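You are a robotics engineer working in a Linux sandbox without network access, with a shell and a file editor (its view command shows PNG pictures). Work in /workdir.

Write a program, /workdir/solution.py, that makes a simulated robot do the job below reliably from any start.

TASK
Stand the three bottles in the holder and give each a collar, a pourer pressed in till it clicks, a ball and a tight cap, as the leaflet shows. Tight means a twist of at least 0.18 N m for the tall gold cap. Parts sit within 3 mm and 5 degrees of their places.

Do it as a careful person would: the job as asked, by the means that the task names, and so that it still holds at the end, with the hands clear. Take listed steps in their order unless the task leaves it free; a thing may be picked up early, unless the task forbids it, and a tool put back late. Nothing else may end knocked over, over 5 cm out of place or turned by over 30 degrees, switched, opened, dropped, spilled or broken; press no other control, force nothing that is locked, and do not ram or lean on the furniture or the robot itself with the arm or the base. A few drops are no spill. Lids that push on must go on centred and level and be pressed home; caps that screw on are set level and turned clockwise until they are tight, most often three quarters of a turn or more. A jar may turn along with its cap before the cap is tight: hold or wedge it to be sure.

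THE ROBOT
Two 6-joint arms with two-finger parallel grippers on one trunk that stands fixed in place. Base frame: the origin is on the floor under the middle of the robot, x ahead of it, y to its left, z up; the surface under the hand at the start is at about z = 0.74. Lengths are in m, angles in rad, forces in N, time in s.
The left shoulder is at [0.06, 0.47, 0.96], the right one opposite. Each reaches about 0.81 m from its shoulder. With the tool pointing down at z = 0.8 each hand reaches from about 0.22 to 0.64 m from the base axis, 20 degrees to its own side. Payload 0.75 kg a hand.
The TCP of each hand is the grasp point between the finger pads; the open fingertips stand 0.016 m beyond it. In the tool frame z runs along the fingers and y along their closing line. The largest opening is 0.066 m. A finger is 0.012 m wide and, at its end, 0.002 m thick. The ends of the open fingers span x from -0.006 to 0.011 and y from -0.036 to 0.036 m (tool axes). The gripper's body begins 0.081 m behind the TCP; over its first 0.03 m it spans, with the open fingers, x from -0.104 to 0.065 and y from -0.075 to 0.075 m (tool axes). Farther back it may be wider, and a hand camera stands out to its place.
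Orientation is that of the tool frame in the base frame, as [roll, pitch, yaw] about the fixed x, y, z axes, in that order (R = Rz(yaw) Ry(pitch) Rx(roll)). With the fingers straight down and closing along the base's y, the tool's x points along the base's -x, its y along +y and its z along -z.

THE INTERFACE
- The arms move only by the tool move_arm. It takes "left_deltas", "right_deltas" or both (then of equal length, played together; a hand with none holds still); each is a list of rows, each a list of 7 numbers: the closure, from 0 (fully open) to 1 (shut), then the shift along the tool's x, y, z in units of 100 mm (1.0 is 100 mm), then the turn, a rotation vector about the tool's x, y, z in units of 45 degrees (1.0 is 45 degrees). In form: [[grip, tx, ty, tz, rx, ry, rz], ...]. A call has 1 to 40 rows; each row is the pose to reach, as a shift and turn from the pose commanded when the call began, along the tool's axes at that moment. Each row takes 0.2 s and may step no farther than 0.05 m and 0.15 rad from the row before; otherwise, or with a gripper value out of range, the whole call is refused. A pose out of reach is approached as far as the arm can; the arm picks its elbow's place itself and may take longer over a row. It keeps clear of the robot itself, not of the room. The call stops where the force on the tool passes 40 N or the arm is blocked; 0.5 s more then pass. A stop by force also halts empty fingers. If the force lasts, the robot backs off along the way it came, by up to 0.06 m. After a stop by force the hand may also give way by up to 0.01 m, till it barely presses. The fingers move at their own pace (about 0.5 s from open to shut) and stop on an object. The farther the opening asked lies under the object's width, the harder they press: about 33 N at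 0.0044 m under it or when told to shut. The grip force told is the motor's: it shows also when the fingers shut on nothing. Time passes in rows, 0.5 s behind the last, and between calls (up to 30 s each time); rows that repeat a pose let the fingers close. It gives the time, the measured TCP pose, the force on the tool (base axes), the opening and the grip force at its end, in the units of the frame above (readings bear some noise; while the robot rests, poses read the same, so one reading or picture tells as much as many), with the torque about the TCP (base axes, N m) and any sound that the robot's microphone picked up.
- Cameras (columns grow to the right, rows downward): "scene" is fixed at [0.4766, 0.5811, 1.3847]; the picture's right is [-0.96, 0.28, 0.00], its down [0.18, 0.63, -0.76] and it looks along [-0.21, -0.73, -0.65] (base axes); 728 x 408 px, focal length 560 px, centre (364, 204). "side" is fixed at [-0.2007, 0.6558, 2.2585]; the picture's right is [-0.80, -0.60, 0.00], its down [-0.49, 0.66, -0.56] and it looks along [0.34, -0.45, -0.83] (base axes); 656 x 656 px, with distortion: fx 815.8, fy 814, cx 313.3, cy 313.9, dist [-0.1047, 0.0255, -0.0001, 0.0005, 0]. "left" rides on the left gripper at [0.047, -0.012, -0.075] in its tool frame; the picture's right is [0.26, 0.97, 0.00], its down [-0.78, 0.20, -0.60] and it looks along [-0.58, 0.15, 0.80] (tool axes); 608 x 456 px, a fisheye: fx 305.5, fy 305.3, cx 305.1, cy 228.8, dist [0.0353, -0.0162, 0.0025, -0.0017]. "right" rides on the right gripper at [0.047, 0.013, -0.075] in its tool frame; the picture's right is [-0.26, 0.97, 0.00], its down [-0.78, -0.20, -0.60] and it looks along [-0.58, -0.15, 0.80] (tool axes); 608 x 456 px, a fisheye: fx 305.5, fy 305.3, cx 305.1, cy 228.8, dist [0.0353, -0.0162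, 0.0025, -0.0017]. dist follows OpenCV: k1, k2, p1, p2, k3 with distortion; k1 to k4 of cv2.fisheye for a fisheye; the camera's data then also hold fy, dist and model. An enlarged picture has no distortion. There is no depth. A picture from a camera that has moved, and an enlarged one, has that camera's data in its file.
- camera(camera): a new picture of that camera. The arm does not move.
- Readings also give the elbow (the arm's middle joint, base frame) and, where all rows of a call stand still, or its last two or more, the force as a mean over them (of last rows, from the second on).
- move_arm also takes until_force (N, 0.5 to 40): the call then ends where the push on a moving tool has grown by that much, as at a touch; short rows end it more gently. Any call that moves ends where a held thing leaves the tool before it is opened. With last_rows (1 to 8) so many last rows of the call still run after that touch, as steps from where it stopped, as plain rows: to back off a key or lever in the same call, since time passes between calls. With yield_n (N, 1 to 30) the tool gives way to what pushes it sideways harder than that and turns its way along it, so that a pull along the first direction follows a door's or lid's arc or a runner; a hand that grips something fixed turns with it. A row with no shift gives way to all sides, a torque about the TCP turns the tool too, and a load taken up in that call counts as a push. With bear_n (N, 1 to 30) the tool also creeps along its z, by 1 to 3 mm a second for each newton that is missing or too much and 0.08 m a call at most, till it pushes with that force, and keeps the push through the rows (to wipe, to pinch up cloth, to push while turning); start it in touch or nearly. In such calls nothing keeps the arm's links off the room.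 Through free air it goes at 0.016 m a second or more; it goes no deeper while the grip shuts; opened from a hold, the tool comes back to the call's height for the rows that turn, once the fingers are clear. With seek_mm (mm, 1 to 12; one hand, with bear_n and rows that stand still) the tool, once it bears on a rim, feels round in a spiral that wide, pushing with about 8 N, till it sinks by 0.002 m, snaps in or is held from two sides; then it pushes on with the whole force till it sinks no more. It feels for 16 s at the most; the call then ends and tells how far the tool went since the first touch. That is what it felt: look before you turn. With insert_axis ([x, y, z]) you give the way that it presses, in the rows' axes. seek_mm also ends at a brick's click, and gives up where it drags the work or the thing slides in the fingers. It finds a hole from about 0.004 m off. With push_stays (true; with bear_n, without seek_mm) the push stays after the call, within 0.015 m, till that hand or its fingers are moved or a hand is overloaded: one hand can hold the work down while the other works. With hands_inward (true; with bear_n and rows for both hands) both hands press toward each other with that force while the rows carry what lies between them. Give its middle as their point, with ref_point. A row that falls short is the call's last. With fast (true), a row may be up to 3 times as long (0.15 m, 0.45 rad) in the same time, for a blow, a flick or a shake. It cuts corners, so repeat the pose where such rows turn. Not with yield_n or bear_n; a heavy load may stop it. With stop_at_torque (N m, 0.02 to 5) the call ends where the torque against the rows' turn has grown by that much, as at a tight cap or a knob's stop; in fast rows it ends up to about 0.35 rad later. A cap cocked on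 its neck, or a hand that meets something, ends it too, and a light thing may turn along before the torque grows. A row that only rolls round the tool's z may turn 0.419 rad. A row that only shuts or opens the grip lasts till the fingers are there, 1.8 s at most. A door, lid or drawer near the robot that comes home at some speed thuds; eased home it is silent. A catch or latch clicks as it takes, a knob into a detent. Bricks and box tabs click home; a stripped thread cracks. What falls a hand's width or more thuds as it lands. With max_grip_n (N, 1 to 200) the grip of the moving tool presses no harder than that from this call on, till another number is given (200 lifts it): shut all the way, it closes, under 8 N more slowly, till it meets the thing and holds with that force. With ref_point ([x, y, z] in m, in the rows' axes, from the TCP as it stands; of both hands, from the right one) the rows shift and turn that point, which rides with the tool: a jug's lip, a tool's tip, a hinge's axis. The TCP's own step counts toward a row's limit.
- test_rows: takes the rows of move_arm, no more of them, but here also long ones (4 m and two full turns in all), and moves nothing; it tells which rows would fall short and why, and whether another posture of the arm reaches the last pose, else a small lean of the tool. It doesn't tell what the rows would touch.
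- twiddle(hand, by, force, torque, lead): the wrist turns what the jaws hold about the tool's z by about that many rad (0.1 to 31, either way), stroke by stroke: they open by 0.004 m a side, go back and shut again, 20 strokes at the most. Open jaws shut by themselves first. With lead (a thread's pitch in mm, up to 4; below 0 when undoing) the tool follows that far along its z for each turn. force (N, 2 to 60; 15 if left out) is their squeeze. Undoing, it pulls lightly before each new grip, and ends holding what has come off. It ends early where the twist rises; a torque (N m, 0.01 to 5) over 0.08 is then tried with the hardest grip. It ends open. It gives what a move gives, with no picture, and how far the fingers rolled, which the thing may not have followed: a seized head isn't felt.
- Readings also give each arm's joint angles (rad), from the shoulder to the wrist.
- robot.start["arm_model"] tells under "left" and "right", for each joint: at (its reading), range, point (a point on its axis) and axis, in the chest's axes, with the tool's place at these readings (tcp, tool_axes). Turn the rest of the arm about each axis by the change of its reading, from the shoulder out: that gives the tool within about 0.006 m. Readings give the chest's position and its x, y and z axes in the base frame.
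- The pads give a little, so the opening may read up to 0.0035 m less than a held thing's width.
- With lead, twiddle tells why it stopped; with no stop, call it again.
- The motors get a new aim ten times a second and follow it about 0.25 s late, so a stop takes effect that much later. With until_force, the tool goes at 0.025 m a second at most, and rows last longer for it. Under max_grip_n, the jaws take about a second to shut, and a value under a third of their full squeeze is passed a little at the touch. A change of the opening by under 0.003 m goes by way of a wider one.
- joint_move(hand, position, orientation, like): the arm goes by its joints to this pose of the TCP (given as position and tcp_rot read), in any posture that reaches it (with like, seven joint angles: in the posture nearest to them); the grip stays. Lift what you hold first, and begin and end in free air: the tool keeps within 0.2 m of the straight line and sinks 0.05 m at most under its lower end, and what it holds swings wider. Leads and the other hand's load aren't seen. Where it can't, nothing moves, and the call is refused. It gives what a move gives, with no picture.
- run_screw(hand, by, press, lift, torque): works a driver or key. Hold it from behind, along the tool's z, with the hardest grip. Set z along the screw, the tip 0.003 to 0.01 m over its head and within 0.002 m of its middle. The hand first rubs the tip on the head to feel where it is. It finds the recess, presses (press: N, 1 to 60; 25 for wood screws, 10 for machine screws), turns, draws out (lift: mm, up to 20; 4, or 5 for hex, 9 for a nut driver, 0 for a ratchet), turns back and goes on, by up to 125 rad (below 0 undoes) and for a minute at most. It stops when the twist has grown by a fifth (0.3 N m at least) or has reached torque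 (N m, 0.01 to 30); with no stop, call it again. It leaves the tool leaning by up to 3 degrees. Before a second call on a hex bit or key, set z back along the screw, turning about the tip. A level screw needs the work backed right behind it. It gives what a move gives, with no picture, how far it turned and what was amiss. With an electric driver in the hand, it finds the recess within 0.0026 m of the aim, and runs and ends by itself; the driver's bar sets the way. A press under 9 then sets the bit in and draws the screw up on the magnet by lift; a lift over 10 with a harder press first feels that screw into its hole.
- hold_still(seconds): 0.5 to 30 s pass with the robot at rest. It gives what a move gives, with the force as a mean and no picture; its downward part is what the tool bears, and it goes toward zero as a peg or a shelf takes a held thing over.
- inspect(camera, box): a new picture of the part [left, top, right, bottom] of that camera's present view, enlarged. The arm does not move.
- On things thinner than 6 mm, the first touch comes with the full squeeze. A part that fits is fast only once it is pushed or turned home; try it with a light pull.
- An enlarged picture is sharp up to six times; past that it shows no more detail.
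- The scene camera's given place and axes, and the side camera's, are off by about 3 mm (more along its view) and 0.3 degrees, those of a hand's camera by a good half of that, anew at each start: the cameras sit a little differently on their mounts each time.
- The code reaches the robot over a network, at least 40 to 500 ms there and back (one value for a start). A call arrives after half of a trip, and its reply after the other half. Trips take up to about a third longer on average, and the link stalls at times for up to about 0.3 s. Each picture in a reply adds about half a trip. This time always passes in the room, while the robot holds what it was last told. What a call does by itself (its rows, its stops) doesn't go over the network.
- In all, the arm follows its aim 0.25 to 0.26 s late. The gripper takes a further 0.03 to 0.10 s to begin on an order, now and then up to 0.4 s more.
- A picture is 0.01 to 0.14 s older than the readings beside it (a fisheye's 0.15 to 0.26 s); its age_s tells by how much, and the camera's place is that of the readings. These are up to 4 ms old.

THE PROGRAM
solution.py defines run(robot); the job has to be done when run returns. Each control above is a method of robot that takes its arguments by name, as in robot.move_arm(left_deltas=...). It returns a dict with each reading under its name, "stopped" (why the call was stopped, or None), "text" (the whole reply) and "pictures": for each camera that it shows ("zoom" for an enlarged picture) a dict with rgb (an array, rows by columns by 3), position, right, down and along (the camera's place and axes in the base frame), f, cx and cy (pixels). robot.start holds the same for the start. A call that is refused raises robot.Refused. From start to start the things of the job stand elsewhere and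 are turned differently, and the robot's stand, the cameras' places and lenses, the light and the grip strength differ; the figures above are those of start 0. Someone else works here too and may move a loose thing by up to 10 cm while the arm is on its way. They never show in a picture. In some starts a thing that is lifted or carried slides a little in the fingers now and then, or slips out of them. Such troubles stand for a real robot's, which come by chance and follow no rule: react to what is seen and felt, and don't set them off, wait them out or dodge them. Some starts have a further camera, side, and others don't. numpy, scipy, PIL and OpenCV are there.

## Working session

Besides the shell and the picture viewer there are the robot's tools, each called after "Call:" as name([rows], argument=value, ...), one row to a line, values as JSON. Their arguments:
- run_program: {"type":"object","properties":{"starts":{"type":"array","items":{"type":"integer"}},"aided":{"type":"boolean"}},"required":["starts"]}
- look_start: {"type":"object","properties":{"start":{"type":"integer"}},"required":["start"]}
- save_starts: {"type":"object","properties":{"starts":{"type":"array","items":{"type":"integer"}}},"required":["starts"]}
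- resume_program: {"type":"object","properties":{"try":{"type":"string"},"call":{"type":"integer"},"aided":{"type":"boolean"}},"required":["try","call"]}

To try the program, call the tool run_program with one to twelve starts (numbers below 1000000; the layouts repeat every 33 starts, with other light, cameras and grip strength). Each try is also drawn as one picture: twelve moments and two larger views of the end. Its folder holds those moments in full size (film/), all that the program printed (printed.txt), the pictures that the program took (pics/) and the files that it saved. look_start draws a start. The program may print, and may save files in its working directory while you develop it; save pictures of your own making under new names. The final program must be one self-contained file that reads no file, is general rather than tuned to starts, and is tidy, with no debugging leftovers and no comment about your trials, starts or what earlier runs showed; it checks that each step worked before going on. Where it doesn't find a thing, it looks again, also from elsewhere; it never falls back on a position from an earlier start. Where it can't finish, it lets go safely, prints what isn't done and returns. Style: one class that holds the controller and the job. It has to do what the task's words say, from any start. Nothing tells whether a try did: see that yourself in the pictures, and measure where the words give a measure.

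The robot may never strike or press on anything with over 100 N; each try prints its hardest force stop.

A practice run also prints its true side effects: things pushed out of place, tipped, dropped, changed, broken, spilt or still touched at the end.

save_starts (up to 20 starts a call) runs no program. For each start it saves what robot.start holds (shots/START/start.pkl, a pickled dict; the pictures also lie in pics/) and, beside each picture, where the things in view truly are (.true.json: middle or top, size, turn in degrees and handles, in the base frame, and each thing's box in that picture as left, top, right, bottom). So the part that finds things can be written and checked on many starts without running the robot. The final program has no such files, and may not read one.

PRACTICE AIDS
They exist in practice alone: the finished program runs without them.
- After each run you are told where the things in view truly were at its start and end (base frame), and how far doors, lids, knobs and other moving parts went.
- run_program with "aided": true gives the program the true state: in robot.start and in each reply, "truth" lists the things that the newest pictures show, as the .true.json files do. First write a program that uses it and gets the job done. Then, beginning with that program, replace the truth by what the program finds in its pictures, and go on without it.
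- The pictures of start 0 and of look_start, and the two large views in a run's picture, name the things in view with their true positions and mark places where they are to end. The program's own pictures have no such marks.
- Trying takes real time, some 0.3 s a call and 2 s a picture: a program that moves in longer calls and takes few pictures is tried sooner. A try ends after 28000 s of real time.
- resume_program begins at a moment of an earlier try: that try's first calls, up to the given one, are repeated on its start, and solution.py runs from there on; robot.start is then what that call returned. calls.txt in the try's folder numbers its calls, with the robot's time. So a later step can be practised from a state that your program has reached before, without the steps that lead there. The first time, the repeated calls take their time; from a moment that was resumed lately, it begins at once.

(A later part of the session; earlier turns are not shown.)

```bash
cd /workdir; cat src/d_move.py
```

```text
    def carve(self, view):
        """Maps how tall the things on the table can be at most: nothing stands between a camera and the mat."""
        clear = cv2.morphologyEx(view.colours['mat'].astype(np.uint8), cv2.MORPH_OPEN, np.ones((7, 7)))
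        for part in self.obstacles():
            cover(view, shell(part), clear, 1, 4)
        clear &= view.free
        for height in np.r_[0.0, 0.012:0.28:0.015]:
            self.relief[(lookup(clear, project(view, MAP + height * UP)) > 0) & (self.relief > height)] = height

    def chart(self, view, part):
        """Marks the low things that a close view shows round a part, such as the edge of the holder's plate."""
        near, part.charted = apart(MAP, part.foot) < 0.04, True
        solid = cover(view, shell(part), view.free & ~view.colours['mat'], 0, 4)
        solid = cv2.dilate(cv2.erode(solid, np.ones((5, 5))), np.ones((13, 13)))
        self.relief[near] = np.maximum(self.relief[near], 0.008 * lookup(solid, project(view, MAP[near] + PLATE * UP)))

    def note(self, view):
        """Enters the things that a view shows and the list lacks, fallen ones too, or has standing elsewhere."""
        taken, found = np.zeros_like(view.free), detect(view, ORDER if self.rings else RIMS)
        for part in self.obstacles(*self.known('ring', 'ball')):
            cover(view, shell(part), taken, 1, 3)
        for kind in set(self.missing()) & set(LYING_TILT):
            for point in candidates(view, kind, fallen=True):
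                if not lookup(taken, project(view, point + RADIUS[kind] * UP)):
                    standing, *postures = rested(kind, point, AZIMUTHS[::1 if kind == 'bottle' else 3])
                    seen = self.spot(view, standing, 0.7 * RADIUS[kind], postures)
                    if (seen and seen.score * seen.share > 0.4 and seen.colour > COLOUR_SHARE[kind]
                            and seen.on_mat > (0.55 if kind == 'pourer' else 0.2)):
                        found.append(seen)
        for seen in sorted(found, key=lambda seen: -seen.score - 0.1 * seen.rest[2] - 0.4 * seen.on_mat):
            part = thing(seen.kind, self.foot_of(sighting(view, seen)), seen.rest)
            same = [one for one in self.things if one.kind == part.kind and apart(one.foot, part.foot) < 0.015]
            # The more often a part has been missed at a place, the better it must fit to be believed there again.
            if lookup(taken, project(view, middle_of(seen))) or any(
                    one.state != 'lost' or seen.score < min(0.1 * len(same), 0.6) for one in same):
                continue
            moved = [one for one in self.known(part.kind) if apart(one.foot, part.foot) < 0.13
                     and not any(apart(one.foot, other.foot) < 0.015 for other in found)]
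            if part.kind in ('ring', *self.missing()) or seen.score > 0.6 and not moved:
                part.tried = same[-1].tried if same else []
                self.things.append(part)
                cover(view, shell(part), taken, int(part.kind != 'ring'))
                self.trace('new', part.kind, part.foot, part.axis, seen.score)
            elif moved and seen.score > 0.45 and not self.spot(view, moved[0]):
                self.trace('moved', part.kind, moved[0].foot, part.foot, seen.score)
                vars(moved[0]).update(vars(part))

    # Moving

    def joints(self, hand):
        tool = Rotation.from_euler('xyz', self.reply[hand + '_tcp_rot']).as_matrix()
        return inverse(hand, np.array(self.reply[hand + '_position']), tool)

    def pose(self, hand):
        return self.true_pose(hand, self.joints(hand))

    def opening(self, hand):
        return self.reply[hand + '_gripper_width']

    def place_of(self, hand, point):
        """Where a point given in the tool's frame is now."""
        tcp, tool = self.pose(hand)
        return tcp + tool @ point

    def joints_for(self, hand, tcp, tool):
        """The joint readings at which the tool truly has these poses."""
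        errors = self.arms[hand].errors
        true = inverse(hand, tcp - errors[15:], tool)
        return true - misreading(errors, true - errors[:6])

    def jump(self, hand, tcp, tool):
        """Goes through free air by the joints, which also makes the commanded pose known again."""
        arm, joints = self.arms[hand], np.clip(self.joints_for(hand, tcp, tool), JOINT_LOW, JOINT_HIGH)
        command = joints + self.band(hand, joints, 0).mean(0)
        tcp, tool, _ = forward(hand, command)
        self.reply = self.robot.joint_move(hand=hand, position=tcp.tolist(), like=np.insert(command, 2, 0).tolist(),
                                           orientation=Rotation.from_matrix(tool).as_euler('xyz').tolist())
        arm.command, arm.stopped = command, False

    def send(self, hand, commands, **options):
        """Plays joint commands as rows of move_arm."""
        arm, steps, last = self.arms[hand], [], self.arms[hand].command
        for command in np.clip(commands, JOINT_LOW, JOINT_HIGH):
            tcps, tools, _ = forward(hand, np.array([last, command]))
            count = int(max(length(tcps[1] - tcps[0]) / 0.046, length(rotvec(tools[0].T @ tools[1])) / 0.143,
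                            abs(np.log((command[2] - CRANK) / (last[2] - CRANK))) / 0.12)) + 1
            steps += list(np.linspace(last, command, count + 1)[1:])
            last = command
        for first in range(0, len(steps), 40):
            tcps, tools, _ = forward(hand, np.array([arm.command] + steps[first:first + 40]))
            rows = np.c_[np.full(len(tcps), 1 - arm.width / OPENING), (tcps - tcps[0]) @ tools[0] * 10,
                         rotvec(tools[0].T @ tools) * 4 / np.pi]
            self.reply = self.robot.move_arm(**{hand + '_deltas': rows[1:].tolist()}, **options)
            arm.command = steps[first:first + 40][-1]
            self.heard += str(self.reply.get('heard', ''))
            if self.reply['stopped'] or 'out of reach' in self.reply['text']:
                arm.command, arm.stopped = self.joints(hand), True
                raise Setback('the %s arm was stopped: %s' % (hand, self.reply['stopped'] or 'out of reach'))
            if 'leant on' in self.reply['text']:
                raise Setback('the %s arm has touched something' % hand)

    def band(self, hand, joints, push):
        """The leads at which each joint begins to fall and to rise, while the hand presses down with a force."""
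        arm = self.arms[hand]
        weight = BOTTLE_WEIGHT if arm.load and arm.load.kind == 'bottle' else 0
        return leads(joints) + arm.drag + (push - weight) * give(hand, joints)

    def follow(self, hand, poses, hold=1, push=None):
        """Moves through true poses, leading each joint by what its friction takes; push is given where it touches."""
        arm, joints, commands = self.arms[hand], self.joints(hand), []
        start = joints
        lead = np.clip(arm.command - joints, *(self.band(hand, joints, push or 0) + [[-0.006], [0.006]]))
        for tcp, tool in poses:
            goal = self.joints_for(hand, self.within_reach(hand, tcp, tool), tool)
            rising, moving = (goal > joints).astype(int), abs(goal - joints) > 0.0015
            lead = np.where(moving, self.band(hand, goal, push or 0)[rising, range(6)], lead)
            commands.append(goal + lead)
            joints = np.where(moving, goal, joints)
        self.send(hand, commands + commands[-1:] * hold)
        self.trace('follow', hand, goal, rising, moving)
        if push is None:
            gain = 0.5 if abs(goal - start).max() < 0.04 else 0.15
            arm.drag[rising, range(6)] += gain * moving * np.clip(goal - self.joints(hand), -0.01, 0.01)
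            arm.drag = arm.drag.clip(-0.012, 0.012)

    def set_grip(self, hand, width, force=200):
        self.arms[hand].width = width
        self.send(hand, [self.arms[hand].command] * 2, max_grip_n=force)

    def settle(self, hand, point, target, tool, tolerance, leeway=0.002):
        """Brings a point of the tool's frame to a target; the wrist alone takes out the last millimetres sideways."""
        for patience in np.linspace(1, 1.8, 7):
            miss = target - self.place_of(hand, point)
            level = abs(miss[2]) < leeway * patience
            self.trace('settle', hand, miss)
            if level and length(miss[:2]) < tolerance * patience:
                return
            now = self.pose(hand)[1]
            lever = now @ (point + WRIST * UP)
            leaned = swing(unit(lever), unit(lever + miss * [1, 1, 0])) @ now
            if level and length(rotvec(leaned @ tool.T)) < 0.025:
                self.follow(hand, [(self.place_of(hand, -WRIST * UP) + WRIST * leaned[:, 2], leaned)], 0)
                continue
            goal = self.joints_for(hand, self.within_reach(hand, target - tool @ point, tool), tool)
            self.follow(hand, [self.true_pose(hand, step) for step in (0.7 * goal + 0.3 * self.joints(hand), goal)], 0)
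            left = target[2] - self.place_of(hand, point)[2]
            if left < min(0.9 * miss[2], -leeway) and self.reply[hand + '_contact_force'][2] > 12:
                break
        if length(target - self.place_of(hand, point)) > 0.005:
            raise Setback('something is in the way of the %s hand' % hand)

    def lower(self, hand, point, level):
        """Lowers a point of the load to a level, unless it rests or shifts in the fingers; returns the height left."""
        tcp, tool = self.pose(hand)
        top = now = self.place_of(hand, point)[2]
        stalls, width = 0, self.opening(hand)
        while now > level + 0.002 and stalls < 2 and abs(self.opening(hand) - width) < 0.00065:
            drop = min(0.009 if top - now < 0.012 else 0.014, now - level + 0.001)
            self.follow(hand, [(tcp - (top - now + drop * share) * UP, tool) for share in (0.35, 0.7, 1)], 0, push=0)
            before, now = now, self.place_of(hand, point)[2]
            self.trace('lower', hand, self.pose(hand)[0] - tcp, now - level)
            stalls = stalls + 1 if before - now < min(0.3 * drop, 0.002) else 0
        return now - level

    def press(self, hand, force):
        """Bears straight down with a force; with none, the arm relaxes where it is."""
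        joints = self.joints(hand)
        falling, rising = self.band(hand, joints, force)
        lead = (falling + rising + np.tanh(give(hand, joints) * STIFFNESS * force) * (rising - falling)) / 2
        self.send(hand, np.linspace(self.arms[hand].command, joints + lead, 4 if force else 2)[1:])

    def rise(self, hand, height, hold=0):
        tcp, tool = self.pose(hand)
        self.follow(hand, [(tcp + share * height * UP, tool) for share in (0.15, 0.4, 0.7, 1)], hold, push=0)

    # Planning

    def within_reach(self, hand, tcp, tool):
        """Draws TCP positions towards the shoulder as far as the length of the arm requires."""
        wrist = tcp - WRIST * tool[..., 2] - SHOULDER[hand] - self.arms[hand].errors[15:]
        longest = (UPPER_ARM + FOREARM) * np.cos((JOINT_LOW[2] - CRANK + self.arms[hand].errors[2] + 0.02) / 2)
        room = np.sqrt(np.maximum(longest ** 2 - wrist[..., 2] ** 2, 0.01)) / length(wrist[..., :2])
        return tcp + np.minimum(room - 1, 0)[..., None] * wrist * [1, 1, 0]

    def hazards(self, hand, tcps, tools, width, obstacles, load=None):
        """For each pose: the joints' distance from their limits, the gap to known things, the dip into unknown ones."""
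        joints = self.joints_for(hand, tcps, tools)
        slack = np.minimum(joints - JOINT_LOW, JOINT_HIGH - joints).min(1)
        local = np.concatenate([gripper_points(width)] + ([shell(load)] if load else []))
        forearm = forearm_points(tcps - WRIST * tools[..., 2], forward(hand, joints)[2])
        points = np.concatenate([tcps[:, None] + local @ tools.swapaxes(1, 2), forearm], 1)
        x, y, z = np.moveaxis(points, -1, 0).astype(np.float32)
        gaps = np.minimum(z - TABLE + 0.02 * (length(points - tcps[:, None]) < 0.05),
                          np.maximum(x - STAND_FRONT, z - STAND_TOP)).min(1)
        for part in obstacles:
            top = float(shell(part)[:, 2].max())
            for share in (0.5,) if abs(part.axis[2]) > 0.9 else (0.1, 0.5, 0.9):
                centre = (part.foot + share * HEIGHT[part.kind] * part.axis).astype(np.float32)
                beside = np.sqrt((x - centre[0]) ** 2 + (y - centre[1]) ** 2) - RADIUS[part.kind]
                if part.kind == 'ring':
                    beside = np.where(apart(tcps, part.foot)[:, None] < RADIUS['bottle'], -0.006 - beside, beside)
                gaps = np.minimum(gaps, np.maximum(beside, z - top).min(1))
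        heights = lookup(self.relief, (points[..., :2] - MAP[0, 0, :2]) / MAP_CELL + 0.5)
        return slack, gaps, (((heights > 0) & (z < TABLE + heights)) * np.where(z < TABLE + 0.008, 8, 1)).sum(1)

    def path(self, hand, tcp, tool, height, detour):
        """Poses up to a height, across by way of a point beside the straight line, and down to the goal."""
        start, facing = self.pose(hand)
        change = self.joints_for(hand, tcp, tool) - self.joints(hand)
        rough, first = SIDE[hand] * (change[0] - change[5]), azimuth_of(facing)
        turn = rough + wrapped(azimuth_of(tool) - first - rough)
        lean = rotvec(facing.T @ spin(2, -turn) @ tool)
        corners = np.array([[*start, 0], [*start[:2], height, 0], [*((start + tcp)[:2] / 2 + detour), height, 0.5],
                            [*tcp[:2], height, 1], [*tcp, 1]])
        samples = []
        for a, b in zip(corners, corners[1:]):
            rows = max(length((b - a)[:2]) / 0.044, abs(b[2] - a[2]) / 0.03, (b - a)[3] * length([turn, *lean]) / 0.14)
            samples += list(np.linspace(a, b, 2 * int(rows + 0.9) + 1)[1:])
        samples = np.array(samples or [corners[-1]] * 2)
        tools = spin(2, turn * samples[:, 3]) @ facing @ rotation(np.outer(samples[:, 3], lean))
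        return self.within_reach(hand, samples[:, :3], tools), tools

    def route(self, hand, tcp, tool):
        """The shortest of many paths to a pose that keeps clear of everything."""
        arm, start = self.arms[hand], self.pose(hand)[0]
        width = max(arm.width, self.opening(hand))
        floor = max(start[2], tcp[2] + 0.012)
        ways = [(2 * lift + length((tcp - start)[:2] / 2 + detour) + length((tcp - start)[:2] / 2 - detour)
                 + 0.1 * length(detour), floor + lift, detour)
                for lift in (0, 0.03, 0.06, 0.1, 0.14, 0.19) if lift == 0 or floor + lift < TABLE + 0.37
                for detour in np.array(list(product((-0.2, -0.12, -0.06, 0, 0.06, 0.12, 0.2), repeat=2)))]
        best, lowest = None, np.inf
        for cost, height, detour in sorted(ways, key=lambda way: way[0]):
            if cost >= lowest:
                break
            tcps, tools = self.path(hand, tcp, tool, height, detour)
            slack, gaps, dips = self.hazards(hand, tcps, tools, width, self.obstacles(), arm.load)
            wanted = np.minimum(gaps[0] + 0.2 * length((tcps - tcps[0])[:, :2]),
                                gaps[-1] + 0.2 * length((tcps - tcps[-1])[:, :2])).clip(None, 0.022)
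            cost += (150 * (wanted - 0.002 - gaps).clip(0).max() + 50 * (-slack).clip(0).max()
                     + 0.05 * np.clip(dips.max() - max(dips[0], dips[-1]), 0, 8))
            if cost < lowest:
                best, lowest = list(zip(tcps, tools))[1::2], cost
                self.trace('route', cost, height, detour, gaps, slack, dips)
        return best

    def travel(self, hand, tcp, tool, hold=2):
        """Goes to a pose, with the other arm out of the way."""
        if self.hand not in (None, hand):
            self.park()
        self.hand = hand
        self.follow(hand, self.route(hand, tcp, tool), hold)

    def park(self):
        self.travel(self.hand, PARKING[self.hand], attitude(0, 0), 0)
        self.hand = None

    def grip_point(self, part, place):
        """Where a part is pinched while it is at a place: on its axis, but a ball a little away from a ring's wall."""
        aside = np.zeros(3)
        for ring in self.rings if part.kind == 'ball' else ():
            beside = apart(place.foot, ring.foot) - RADIUS['ring'] + 0.0035
            aside[:2] += unit((place.foot - ring.foot)[:2]) * np.sign(beside) * max(0.0195 - abs(beside), 0) / 2
        return place.foot + part.hold * place.axis + unit(aside) * min(length(aside), 0.003)

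    def gape(self, part, place):
        """How far the fingers open round a part at a place; for a ball by a ring's wall there is less room."""
        walled = part.kind == 'ball' and any(0.012 < apart(place.foot, ring.foot) < 0.055 for ring in self.rings)
        return min(part.width + (0.006 if walled else 0.012), OPENING)

    def grasp_costs(self, part, place, levels, obstacles):
        """How awkward it is to hold a part at some heights over a place, for each hand (rows) and grip (columns)."""
        costs = np.tile(GRIP_COSTS, (2, 1))
        costs[:, (abs(GRIPS[..., 1] @ place.axis) > 0.09) & (part.kind != 'ball')] = np.inf
        height = part.hold * place.axis[2] + place.foot[2] - shell(place)[:, 2].min()
        costs[:, abs(GRIPS[:, 2, 1]) * (part.width / 2 + 0.006) > height - 0.0045] = np.inf
        for tool in place.tried:
            costs += 2 * np.exp(-8 * length(rotvec(GRIPS @ tool.T)) ** 2)
        for (hand, row), level in product(zip(SIDE, costs), levels):
            tools = GRIPS[row < np.inf]
            tcps = self.grip_point(part, place) + level * UP - tools @ PINCH
            slack, gaps, dips = self.hazards(hand, tcps, tools, self.gape(part, place), obstacles)
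            row[row < np.inf] += (np.where((slack < 0.02) | (gaps < -0.005), np.inf, 0) + 0.6 * np.sqrt(dips)
                                  + 4 * (1 - slack / 0.25).clip(0) ** 2
                                  + 6 * (1 - gaps / 0.016).clip(0) ** 2 + 3000 * (0.0015 - gaps).clip(0)
                                  + 0.15 * abs(self.joints_for(hand, tcps, tools)[:, 5] - self.joints(hand)[5]))
        return costs

    def pick_costs(self, part, more=()):
        return self.grasp_costs(part, part, (0, headroom(part)), [*self.obstacles(part), *more])

    def place_costs(self, part, goal):
        levels = (RELEASE[part.kind], ENTRY[part.kind] + 0.008) if goal.kind == 'ring' else (0, 0.03)
        return self.grasp_costs(part, goal, levels, self.obstacles(part, goal, *goal.stack))

    def vantage(self, hand, tcp, tool, target):
        """A place near a pose from which the camera sees the top of a target past the fingers and their load."""
        view, load = self.lens(hand), self.arms[hand].load
        cover(view, shell(load), view.free, 0, 6)
        steps = (-0.08, -0.06, -0.04, -0.02, 0, 0.02, 0.04, 0.06, 0.08)
        shifts = np.array(list(product(steps, steps, (0.008, 0.03)))) @ spin(2, azimuth_of(tool)).T
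        tools = np.tile(tool, (len(shifts), 1, 1))
        tcps = self.within_reach(hand, tcp + shifts, tools)
        rim = shell(target)
        rim = rim[rim[:, 2] > rim[:, 2].max() - 0.015]
        seen = lookup(view.free, project(view, (rim - tcps[:, None]) @ tool)).mean(1)
        slack, gaps, dips = self.hazards(hand, tcps, tools, GRIP_WIDTH[load.kind], self.obstacles(), load)
        risk = (slack < 0) + 30 * (0.015 - gaps).clip(0) + 0.01 * dips
        return tcps[np.argmin(length(tcps - tcp) - 0.25 * seen + risk)]
```

```bash
cd /workdir; cat src/a_head.py
```

```text
"""Stands three bottles in their holder and fits each with a collar, a pourer, a ball and a cap.

Everything is found with the hand cameras, by fitting the known outlines of the parts to the edges in the
pictures. The same sightings calibrate the arms. Lengths are in m, except in the profiles (mm).
"""
from functools import lru_cache
from itertools import permutations, product
from types import SimpleNamespace as Record

import cv2
import numpy as np
from scipy.spatial.transform import Rotation

TABLE = 0.74
UP = np.array([0.0, 0.0, 1.0])
EYE = np.eye(3)
MAP_CELL = 0.003
MAP = np.dstack(np.meshgrid(np.arange(0.05, 0.95, MAP_CELL), np.arange(-0.85, 0.7, MAP_CELL), TABLE))

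# The arms: link lengths, joint limits and the stiffness of the joints (N m/rad).
SIDE = {'left': -1, 'right': 1}
SHOULDER = {hand: np.array([0.06, -0.47 * side, 0.96]) for hand, side in SIDE.items()}
PARKING = {hand: np.array([0.27, -0.55 * side, 1.07]) for hand, side in SIDE.items()}
UPPER_ARM, FOREARM, WRIST, CRANK = 0.305853, 0.3, 0.1998, 0.195953
JOINT_LOW = np.array([-1.6, -1.3, CRANK + 0.36, -2.2, 0.3, -3.03])
JOINT_HIGH = np.array([1.6, 1.18, 2.75, 2.2, 2.12, 3.03])
STIFFNESS = np.array([43.0, 265.0, 227.0, 10.4, 37.1, 10.4])
OPENING = 0.066
STAND_FRONT, STAND_TOP = 0.183, 0.845
# The grips to choose from: the tool's axes for each azimuth of the fingers, with their lean and their roll sideways.
AZIMUTHS = np.radians(np.arange(0, 360, 10))
LEANS = np.radians([0, 8, 16, 24, 32, 40, 50, 60, -10, -20, -30, -40, -50] + [0, 0, 24, 40, -20] * 2)
ROLLS = np.radians([0] * 13 + [15] + [28] * 4 + [-15] + [-28] * 4)
GRIP_COSTS = np.repeat([0, 0.5, 1.1, 2, 2.9, 4, 7, 10, 0.6, 1.5, 5, 7, 10] + [1, 4, 5, 7, 5] * 2, len(AZIMUTHS))
GRIPS = Rotation.from_euler('ZXY', [(azimuth, roll, np.pi - lean) for lean, roll in zip(LEANS, ROLLS)
                                    for azimuth in AZIMUTHS]).as_matrix()
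# How large an arm's errors may be: joint offsets, sag, shift and turn of the camera, shift of the shoulder.
ERROR_SIZES = np.repeat([0.02, 0.05, 0.015, 0.0002, 0.003, 0.005], 3)
PINCH = np.array([0.004, 0.0, 0.012])
# Poses from which the hands survey the table: x, y, z, azimuth, lean.
LOOKOUTS = {'right': ((0.36, -0.48, 1.03, 0, -0.35), (0.36, -0.15, 1.03, 0, -0.35),
                      (0.52, -0.2, 1.02, -2.0, -0.45), (0.5, -0.45, 1.02, 1.6, -0.3)),
            'left': ((0.36, 0.33, 1.03, 0, -0.35), (0.36, 0.08, 1.03, 0, -0.35),
                     (0.4, 0.08, 1.0, 1.2, -0.3), (0.48, 0.25, 1.02, -1.6, -0.3))}

# Sections of the round parts, counter-clockwise: radius, height, edge (1 sharp, 0 rounded, -1 not visible).
PROFILES = {
    'ring': (((30, 0, 1), (37, 0, 1), (37, 24, 1), (32.9, 24, 1), (30, 16, 0)),),
    'bottle': (((0, 0, 0), (29.5, 0, 1), (29.5, 108, 0), (21, 118.5, 0), (13.5, 120.8, 1), (0, 120.8, 0)),
               ((9.5, 120.8, -1), (13.5, 120.8, -1), (13.5, 150, 1), (9.5, 150, 1))),
    'collar': (((15.5, 0, -1), (20, 0, 1), (20, 9, 0), (18, 13, 1), (14, 13, 1), (14, 1.5, 0)),),
    'pourer': (((0, 0, 0), (7.65, 0, 1), (9.15, 2.5, 0), (9.15, 12, -1), (13, 12, 1), (13, 14.5, 1),
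                (11, 14.5, -1), (11, 27, 1), (8.95, 27, 1), (7.15, 23, 0), (7.15, 14.5, -1), (0, 14.5, 0)),),
    'cap': (((14.3, 0, 1), (17.5, 0, 1), (17.5, 36.5, 0), (16.5, 38.5, 1), (0, 38.5, 0), (0, 35, 0), (14.3, 35, -1)),),
}
RADIUS = {'ring': 0.037, 'bottle': 0.0295, 'collar': 0.02, 'pourer': 0.013, 'ball': 0.0064, 'cap': 0.0175}
HEIGHT = {'ring': 0.024, 'bottle': 0.15, 'collar': 0.013, 'pourer': 0.027, 'ball': 0.013, 'cap': 0.0385}
GRIP_WIDTH = {'bottle': 0.027, 'collar': 0.04, 'pourer': 0.022, 'ball': 0.013, 'cap': 0.035}
GRIP_HEIGHT = {'ring': 0.02, 'bottle': 0.132, 'collar': 0.0085, 'pourer': 0.024, 'ball': 0.0085, 'cap': 0.022}
GRIP_FORCE = {'bottle': 200, 'collar': 12, 'pourer': 12, 'ball': 9, 'cap': 15}
LYING_TILT = {'bottle': np.pi / 2, 'collar': np.pi / 2, 'pourer': np.radians(68), 'cap': np.pi / 2}
PLATE, PLATE_SIZE, RING_PITCH, BOTTLE_WEIGHT = 0.006, (0.268, 0.087), 0.092, 2.0

# The assembly: the heights over a ring's floor at which each part first touches, is let go and comes to sit.
ORDER = ('bottle', 'collar', 'pourer', 'ball', 'cap')
ENTRY = {'bottle': 0.024, 'collar': 0.15, 'pourer': 0.15, 'ball': 0.165, 'cap': 0.165}
RELEASE = {'bottle': 0.0, 'collar': 0.12, 'pourer': 0.138, 'ball': 0.163, 'cap': 0.1405}
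SEAT = {'bottle': 0.0, 'collar': 0.12, 'pourer': 0.1385, 'ball': 0.1535, 'cap': 0.133}
# The thread: its lead per rad and its length in rad. The twist as read holds the wrist's friction besides 0.18 N m.
THREAD_LEAD, THREAD_LENGTH, FIRM_TWIST = 0.003 / (2 * np.pi), 6 * np.pi, 0.3

# Recognition: height and radii of the rims seen from above, least share of colour, least share of matched outline.
RIMS = {'ring': (0.024, (0.033, 0.037)), 'bottle': (0.108, (0.0295,)), 'collar': (0.012, (0.014, 0.0195)),
        'pourer': (0.027, (0.0085, 0.0115)), 'ball': (0.0065, ()), 'cap': (0.0375, (0.017,))}
COLOUR_SHARE = {'ring': 0.4, 'bottle': 0.35, 'collar': 0.12, 'pourer': 0.4, 'ball': 0.5, 'cap': 0.5}
GOOD_FIT = {'ring': 0.3, 'bottle': 0.3, 'collar': 0.3, 'pourer': 0.3, 'ball': 0.2, 'cap': 0.3}

# A step that did not work; the job looks again and repeats it.
Setback = RuntimeError


def spin(axis, angle):
    """Rotation matrices about a coordinate axis, for an angle or an array of angles."""
    cos, sin, j, k = np.cos(angle), np.sin(angle), (axis + 1) % 3, (axis + 2) % 3
    rot = np.zeros(np.shape(angle) + (3, 3))
    rot[..., axis, axis] = 1
    rot[..., j, j], rot[..., j, k], rot[..., k, j], rot[..., k, k] = cos, -sin, sin, cos
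    return rot


def rotation(vector):
    return Rotation.from_rotvec(vector).as_matrix()


def rotvec(matrix):
    return Rotation.from_matrix(matrix).as_rotvec()


def length(vectors):
    return np.linalg.norm(vectors, axis=-1)


def unit(vectors):
    return vectors / (length(vectors)[..., None] + 1e-12)


def swing(source, target):
    """The smallest rotation that takes one unit vector to another."""
    normal = np.cross(source, target)
    return rotation((unit(normal) if length(normal) > 1e-7 else EYE[0]) * np.arctan2(length(normal), source @ target))


def attitude(azimuth, lean):
    """Tool axes with the fingers leaning from straight down towards an azimuth."""
    return spin(2, azimuth) @ spin(1, np.pi - np.asarray(lean))


def azimuth_of(tool):
    return np.arctan2(-tool[0, 1], tool[1, 1])


def heading(vector):
    return np.arctan2(vector[1], vector[0])


def apart(first, second):
    """Distance between points as seen from above."""
    return length((first - second)[..., :2])


def wrapped(angle):
    return (angle + np.pi) % (2 * np.pi) - np.pi


def forward(hand, joints):
    """TCP position, tool axes and elbow position for joint angles."""
    side, q = SIDE[hand], np.moveaxis(joints, -1, 0)
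    waist = spin(2, side * q[0])
    fore = waist @ spin(1, q[1] + q[2])
    tool = fore @ spin(2, side * q[3]) @ spin(1, q[4]) @ spin(2, side * q[5])
    elbow = SHOULDER[hand] + UPPER_ARM * (waist @ spin(1, q[1] + CRANK))[..., 2]
    return elbow + FOREARM * fore[..., 2] + WRIST * tool[..., 2], tool, elbow


def inverse(hand, tcp, tool):
    """Joint angles for tool poses; a pose that is too far away gives a stretched arm."""
    side = SIDE[hand]
    x, y, z = np.moveaxis(tcp - WRIST * tool[..., 2] - SHOULDER[hand], -1, 0)
    cos = (x * x + y * y + z * z - UPPER_ARM ** 2 - FOREARM ** 2) / (2 * UPPER_ARM * FOREARM)
    bend, waist = np.arccos(np.clip(cos, -1, 1)), np.arctan2(y, x)
    upper = np.arctan2(np.hypot(x, y), z) - np.arctan2(FOREARM * np.sin(bend), UPPER_ARM + FOREARM * np.cos(bend))
    rest = np.swapaxes(spin(2, waist) @ spin(1, upper + bend), -1, -2) @ tool
    return np.stack([side * waist, upper - CRANK, bend + CRANK, side * np.arctan2(rest[..., 1, 2], rest[..., 0, 2]),
                     np.arccos(np.clip(rest[..., 2, 2], -1, 1)),
                     side * np.arctan2(rest[..., 2, 1], -rest[..., 2, 0])], -1)


def misreading(errors, joints):
    """How far the joints truly stand from their readings: six offsets and three terms of sag."""
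    q = np.moveaxis(joints, -1, 0)
    hand = np.sin(q[1] + q[2]) * np.cos(q[4]) + np.cos(q[1] + q[2]) * np.cos(q[3]) * np.sin(q[4])
    fore = 0.24 * np.sin(q[1] + q[2]) + 0.05 * hand
    upper, none = 0.43 * np.sin(q[1] + CRANK) + fore, 0 * hand
    return errors[:6] + np.stack([none, errors[6] * upper, errors[7] * fore, none, errors[8] * 0.4 * hand, none], -1)


def leads(joints):
    """How far a command must lead each joint against sag and friction, to make it fall (row 0) or rise (row 1)."""
    out = np.sin(joints[1] + CRANK)
    return np.array([[-0.8, -26.6 - 26.3 * out, -11, -1, -2, -1], [1.4, -0.6 - 9 * out, -1.6, 1, 1.5, 1]]) / 1e3


def give(hand, joints):
    """How far a command must lead each joint for every newton with which the hand is to press down."""
    heights = forward(hand, joints + 1e-6 * np.eye(7, 6))[0][:, 2]
    return (heights[6] - heights[:6]) * 1e6 / STIFFNESS


def mounted(hand, errors, tcp, tool):
    """Position and axes (as rows) of a hand's camera; errors[9:15] tell how it sits on its mount."""
    side = SIDE[hand]
    place = np.array([0.047, 0.0125 * side, -0.0745]) + errors[9:12]
    axes = np.array([[-0.2558 * side, 0.96673, 0], [-0.77565, -0.20524 * side, -0.59686],
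                     [-0.577, -0.15268 * side, 0.80234]]) @ rotation(errors[12:15]).T
    return tcp + tool @ place, axes @ np.swapaxes(tool, -1, -2)


def project(view, points):
    """Pixel coordinates of points in a hand's fisheye picture."""
    x, y, z = np.moveaxis((points - view.eye) @ view.axes.T, -1, 0)
    radius = np.hypot(x, y) + 1e-12
    angle = np.minimum(np.arctan2(radius, z), 1.5)
    scale = angle * np.polyval([*view.fisheye[::-1], 1], angle ** 2) / radius
    return np.stack([x * scale, y * scale], -1) * view.focal + view.centre


def lookup(image, pixels):
    """Nearest pixel values, with the border repeated outward."""
    return image[np.clip(pixels[..., 1], 0, image.shape[0] - 1).astype(int),
                 np.clip(pixels[..., 0], 0, image.shape[1] - 1).astype(int)]


def finger_points(width, depths):
    """Corners and side middles of both fingers' sections at distances behind their tips (tool frame)."""
    return np.array([(x, side * (width / 2 + y), 0.016 - d) for side in (-1, 1) for d in depths
                     for x in (-0.0008 - 0.346 * d, 0.004, 0.0089 + 0.208 * d)
                     for y in (0.095 * d, 0.0016 + 0.425 * d)]).reshape(2, -1, 3)


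def gripper_points(width):
    """Points on the fingers and on those faces of the gripper, its rails and cameras that may meet something."""
    blocks = [(np.linspace(-0.03, 0.065, 5), np.linspace(-0.03, 0.03, 3), [-0.072]),
              (np.linspace(-0.025, 0.025, 3), [-0.08, -0.055, 0.055, 0.08], [-0.078]),
              (np.linspace(-0.11, -0.055, 3), np.linspace(-0.025, 0.025, 3), [-0.085]),
              ([-0.02, 0.02], [-0.1, 0.1], [-0.11]),
              ([-0.12, 0.065], [-0.025, 0.025], [-0.11]),
              ([-0.04, 0.04], [-0.025, 0.025], [-0.14, -0.17, -0.2, -0.23])]
    fingers = finger_points(width, (0, 0.005, 0.01, 0.014, 0.019, 0.025, 0.034, 0.045, 0.06, 0.075)).reshape(-1, 3)
    return np.concatenate([fingers] + [list(product(*block)) for block in blocks])


def forearm_points(wrists, elbows):
    """Points on the sides and the underside of the forearm, for each of many postures."""
    across = unit(np.cross(wrists - elbows, UP))
    under = np.cross(unit(wrists - elbows), across)
    girth = 0.048 * unit(np.array([across, under + across, under, under - across, -across]))
    return np.concatenate(np.linspace(wrists + girth, elbows + girth, 9)).swapaxes(0, 1)


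def finger_edges(width):
    """Points and tangents of the finger edges that the hand's camera sees against the background."""
    y = 0.4914 * width
    lines = np.array([[(-0.0008, y, 0.016), (0.0089, y, 0.016)], [(-0.0008, y, 0.016), (-0.0112, y + 0.00286, -0.014)],
                      [(0.0089, y + 0.0019, 0.016), (0.012, y + 0.0083, 0.001)]])
    first, last = np.concatenate([lines, lines * [1, -1, 1]]).swapaxes(0, 1)
    points = np.concatenate([first + share * (last - first) for share in np.linspace(0.1, 0.9, 24)])
    return points, np.tile(unit(last - first), (24, 1))


@lru_cache(None)
def section(profile):
    """The inside of a profile as a picture with five pixels to the mm, and the height of its first row."""
    corners = np.array(profile, float)[:, :2]
    low = corners[:, 1].min() - 1
    solid = np.zeros((int((corners[:, 1].max() - low + 1) * 5), int(corners[:, 0].max() * 5 + 6)), np.uint8)
    cv2.fillPoly(solid, [np.round((corners - [0, low]) * 5).astype(np.int32)], 1)
    return cv2.erode(solid, np.ones((3, 3), np.uint8)), low


def hidden(profile, points, eye):
    """Which points a solid of revolution hides from the eye."""
    solid, low = section(profile)
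    steps = np.linspace(0.1, 1, 50) ** 2 * np.hypot(2 * solid.shape[1], solid.shape[0]) / 5
    rays = points[:, None] * 1e3 + unit(eye - points)[:, None] * steps[:, None]
    cells = np.stack([np.hypot(rays[..., 0], rays[..., 1]), rays[..., 2] - low], -1) * 5 + 0.5
    return lookup(solid, cells).any(1)


def contours(profile, eye, count=96):
    """Points and tangents of the visible rims and flanks of a solid of revolution."""
    corners = np.array(profile, float)[:, :2] / 1e3
    sides = np.roll(corners, -1, 0) - corners
    normals = unit(sides[:, ::-1] * [1, -1])
    away, bearing = np.hypot(*eye[:2]) + 1e-9, np.arctan2(eye[1], eye[0])
    angles = (np.arange(count) + 0.5) * 2 * np.pi / count
    spacing = 2 * np.pi * corners[:, 0].max() / count
    points, tangents = [], []
    for i, (radius, z) in enumerate(corners):
        if radius > 0 and profile[i][2] >= 0:
            below, above = (n[0] * (away * np.cos(angles) - radius) + n[1] * (eye[2] - z) > 0
                            for n in normals[[i - 1, i]])
            turns = spin(2, bearing + angles[below | above if profile[i][2] else below ^ above])
            points.append(turns @ [radius, 0, z])
            tangents.append(turns[..., 1])
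        cos = (radius - normals[i, 1] * (eye[2] - z) / normals[i, 0]) / away if normals[i, 0] > 0.05 else 2
        steps = int(length(sides[i]) / spacing * away / length(eye))
        if abs(cos) < 1 and steps:
            along = np.insert(sides[i], 1, 0)
            flank = [radius, 0, z] + np.outer((np.arange(steps) + 0.5) / steps, along)
            for turn in spin(2, bearing + np.arccos(cos) * np.array([-1, 1])):
                points.append(flank @ turn.T)
                tangents.append(np.tile(turn @ unit(along), (steps, 1)))
    points, tangents = np.concatenate(points), np.concatenate(tangents)
    seen = ~hidden(profile, points, eye)
    return points[seen], tangents[seen]


def outline(kind, eye):
    """Points and tangents of the edges that a part shows to an eye, all in the frame of the part's foot."""
    if kind == 'fingers':
        return finger_edges(OPENING)
    if kind == 'ball':
        turns = swing(UP, unit(eye - RADIUS[kind] * UP)) @ spin(2, np.arange(48) * np.pi / 24)
        return RADIUS[kind] * (turns[..., 0] + UP), turns[..., 1]
    return tuple(map(np.concatenate, zip(*(contours(profile, eye) for profile in PROFILES[kind]))))


def edge_peaks(view, pixels, normals, reach):
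    """Offsets and strengths (0 to 1) of the picture's edges along lines through the given pixels."""
    steps = np.arange(-reach - 1, reach + 1.01, 0.5)
    lines = pixels[:, None] + steps[:, None] * normals[:, None] - 0.5
    across = (normals[:, ::-1] * [-1, 1])[:, None]
    colours = np.mean([cv2.remap(view.image, (lines + shift * across).astype(np.float32), None, cv2.INTER_CUBIC,
                                 borderMode=cv2.BORDER_REPLICATE) for shift in (-1.3, 0, 1.3)], 0)
    slope = length(colours[:, 2:] - colours[:, :-2])
    before, here, after = slope[:, :-2], slope[:, 1:-1], slope[:, 2:]
    peak = (here > before) & (here >= after)
    offsets = steps[2:-2] + peak * 0.25 * (before - after) / np.minimum(before - 2 * here + after, -1e-6)
    skew = lookup(view.slant, lines[:, 2:-2] + 0.5) - np.arctan2(normals[:, 1], normals[:, 0])[:, None]
    return offsets, peak * here ** 2 / (here ** 2 + 9) * np.cos(skew) ** 10


def fit(view, kind, foot, axes=EYE, shift=(0.02, 0.02, 0.02), tilt=0.1, widths=(8, 4, 2, 1.2)):
    """Pulls a part's outline onto the picture's edges; shift and tilt tell how unsure the first guess is."""
    prior = np.diag(np.r_[shift, np.ones(3) * tilt] ** -2.0)
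    moved = np.zeros(6)
    for width in widths:
        points, tangents = outline(kind, (view.eye - foot) @ axes)
        arms = points @ axes.T
        pixels = project(view, foot + arms)
        flow = np.stack([project(view, foot + arms + 1e-5 * step) - pixels for step in EYE], 1) * 1e5
        normals = unit(np.einsum('ni,nij->nj', tangents @ axes.T, flow))[:, ::-1] * [1, -1]
        slopes = np.einsum('nij,nj->ni', flow, normals)
        pivot = axes[:, 2] * GRIP_HEIGHT.get(kind, 0)
        slopes = np.hstack([slopes, np.cross(arms - pivot, slopes)])
        offsets, strengths = edge_peaks(view, pixels, normals, 2.5 * width)
        visible = lookup(view.free, pixels) > 0
        step = np.zeros(6)
        for spread in width * np.linspace(1, 0.55, 8):
            votes = strengths * np.exp(-0.5 * ((offsets - (slopes @ step)[:, None]) / spread) ** 2)
            weights, targets = votes.max(1) * visible, offsets[np.arange(len(votes)), votes.argmax(1)]
            weighted = slopes.T * weights / (1 + spread ** 2)
            step = np.linalg.solve(weighted @ slopes + prior, weighted @ targets - prior @ moved)
        turn = rotation(step[3:])
        foot, axes, moved = foot + step[:3] + pivot - turn @ pivot, turn @ axes, moved + step
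    return Record(kind=kind, foot=foot, axis=axes[:, 2], score=weights.sum() / max(visible.sum(), 1),
                  share=visible.mean(), doubt=np.linalg.inv(weighted @ slopes + prior),
                  pixels=pixels + normals * (slopes @ step)[:, None], weights=weights)


def grain(image):
    """Edge directions as complex numbers with doubled angle, of length 1 at strong edges."""
    across, down = cv2.Sobel(image, -1, 1, 0) / 8, cv2.Sobel(image, -1, 0, 1) / 8
    return ((across + 1j * down) ** 2).sum(2) / ((across ** 2 + down ** 2).sum(2) + 16)


def slide(view, kind, foot, axes, reach):
    """Moves a part across the line of sight, by up to reach, to where its outline matches the picture best."""
    middle = foot + axes[:, 2] * 0.8 * HEIGHT[kind]
    plane = swing(UP, unit(middle - view.eye))[:, :2].T
    flow = (project(view, middle + 1e-3 * plane) - project(view, middle)) * 1e3
    shrink = max(1, int(length(flow).mean() * 0.0006))
    steps = int(reach * length(flow).mean() / shrink) + 1
    field = grain(cv2.resize(view.image, None, fx=1 / shrink, fy=1 / shrink, interpolation=cv2.INTER_AREA))
    rows, columns = field.shape
    field = np.pad(field * cv2.resize(view.free, (columns, rows)), 2 * steps)
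    points, tangents = outline(kind, (view.eye - foot) @ axes)
    pixels = project(view, foot + points @ axes.T)
    courses = unit(project(view, foot + (points + 1e-4 * tangents) @ axes.T) - pixels) @ [1, -1j]
    score = np.zeros((2 * steps + 1, 2 * steps + 1))
    for (x, y), course in zip(np.floor(pixels / shrink).astype(int) + steps, courses):
        if 0 <= x < columns + 2 * steps and 0 <= y < rows + 2 * steps:
            score -= (field[y:y + 2 * steps + 1, x:x + 2 * steps + 1] * course ** 2).real
    best = np.array(np.unravel_index(score.argmax(), score.shape)[::-1])
    return foot + np.linalg.solve(flow.T, (best - steps) * shrink) @ plane
```

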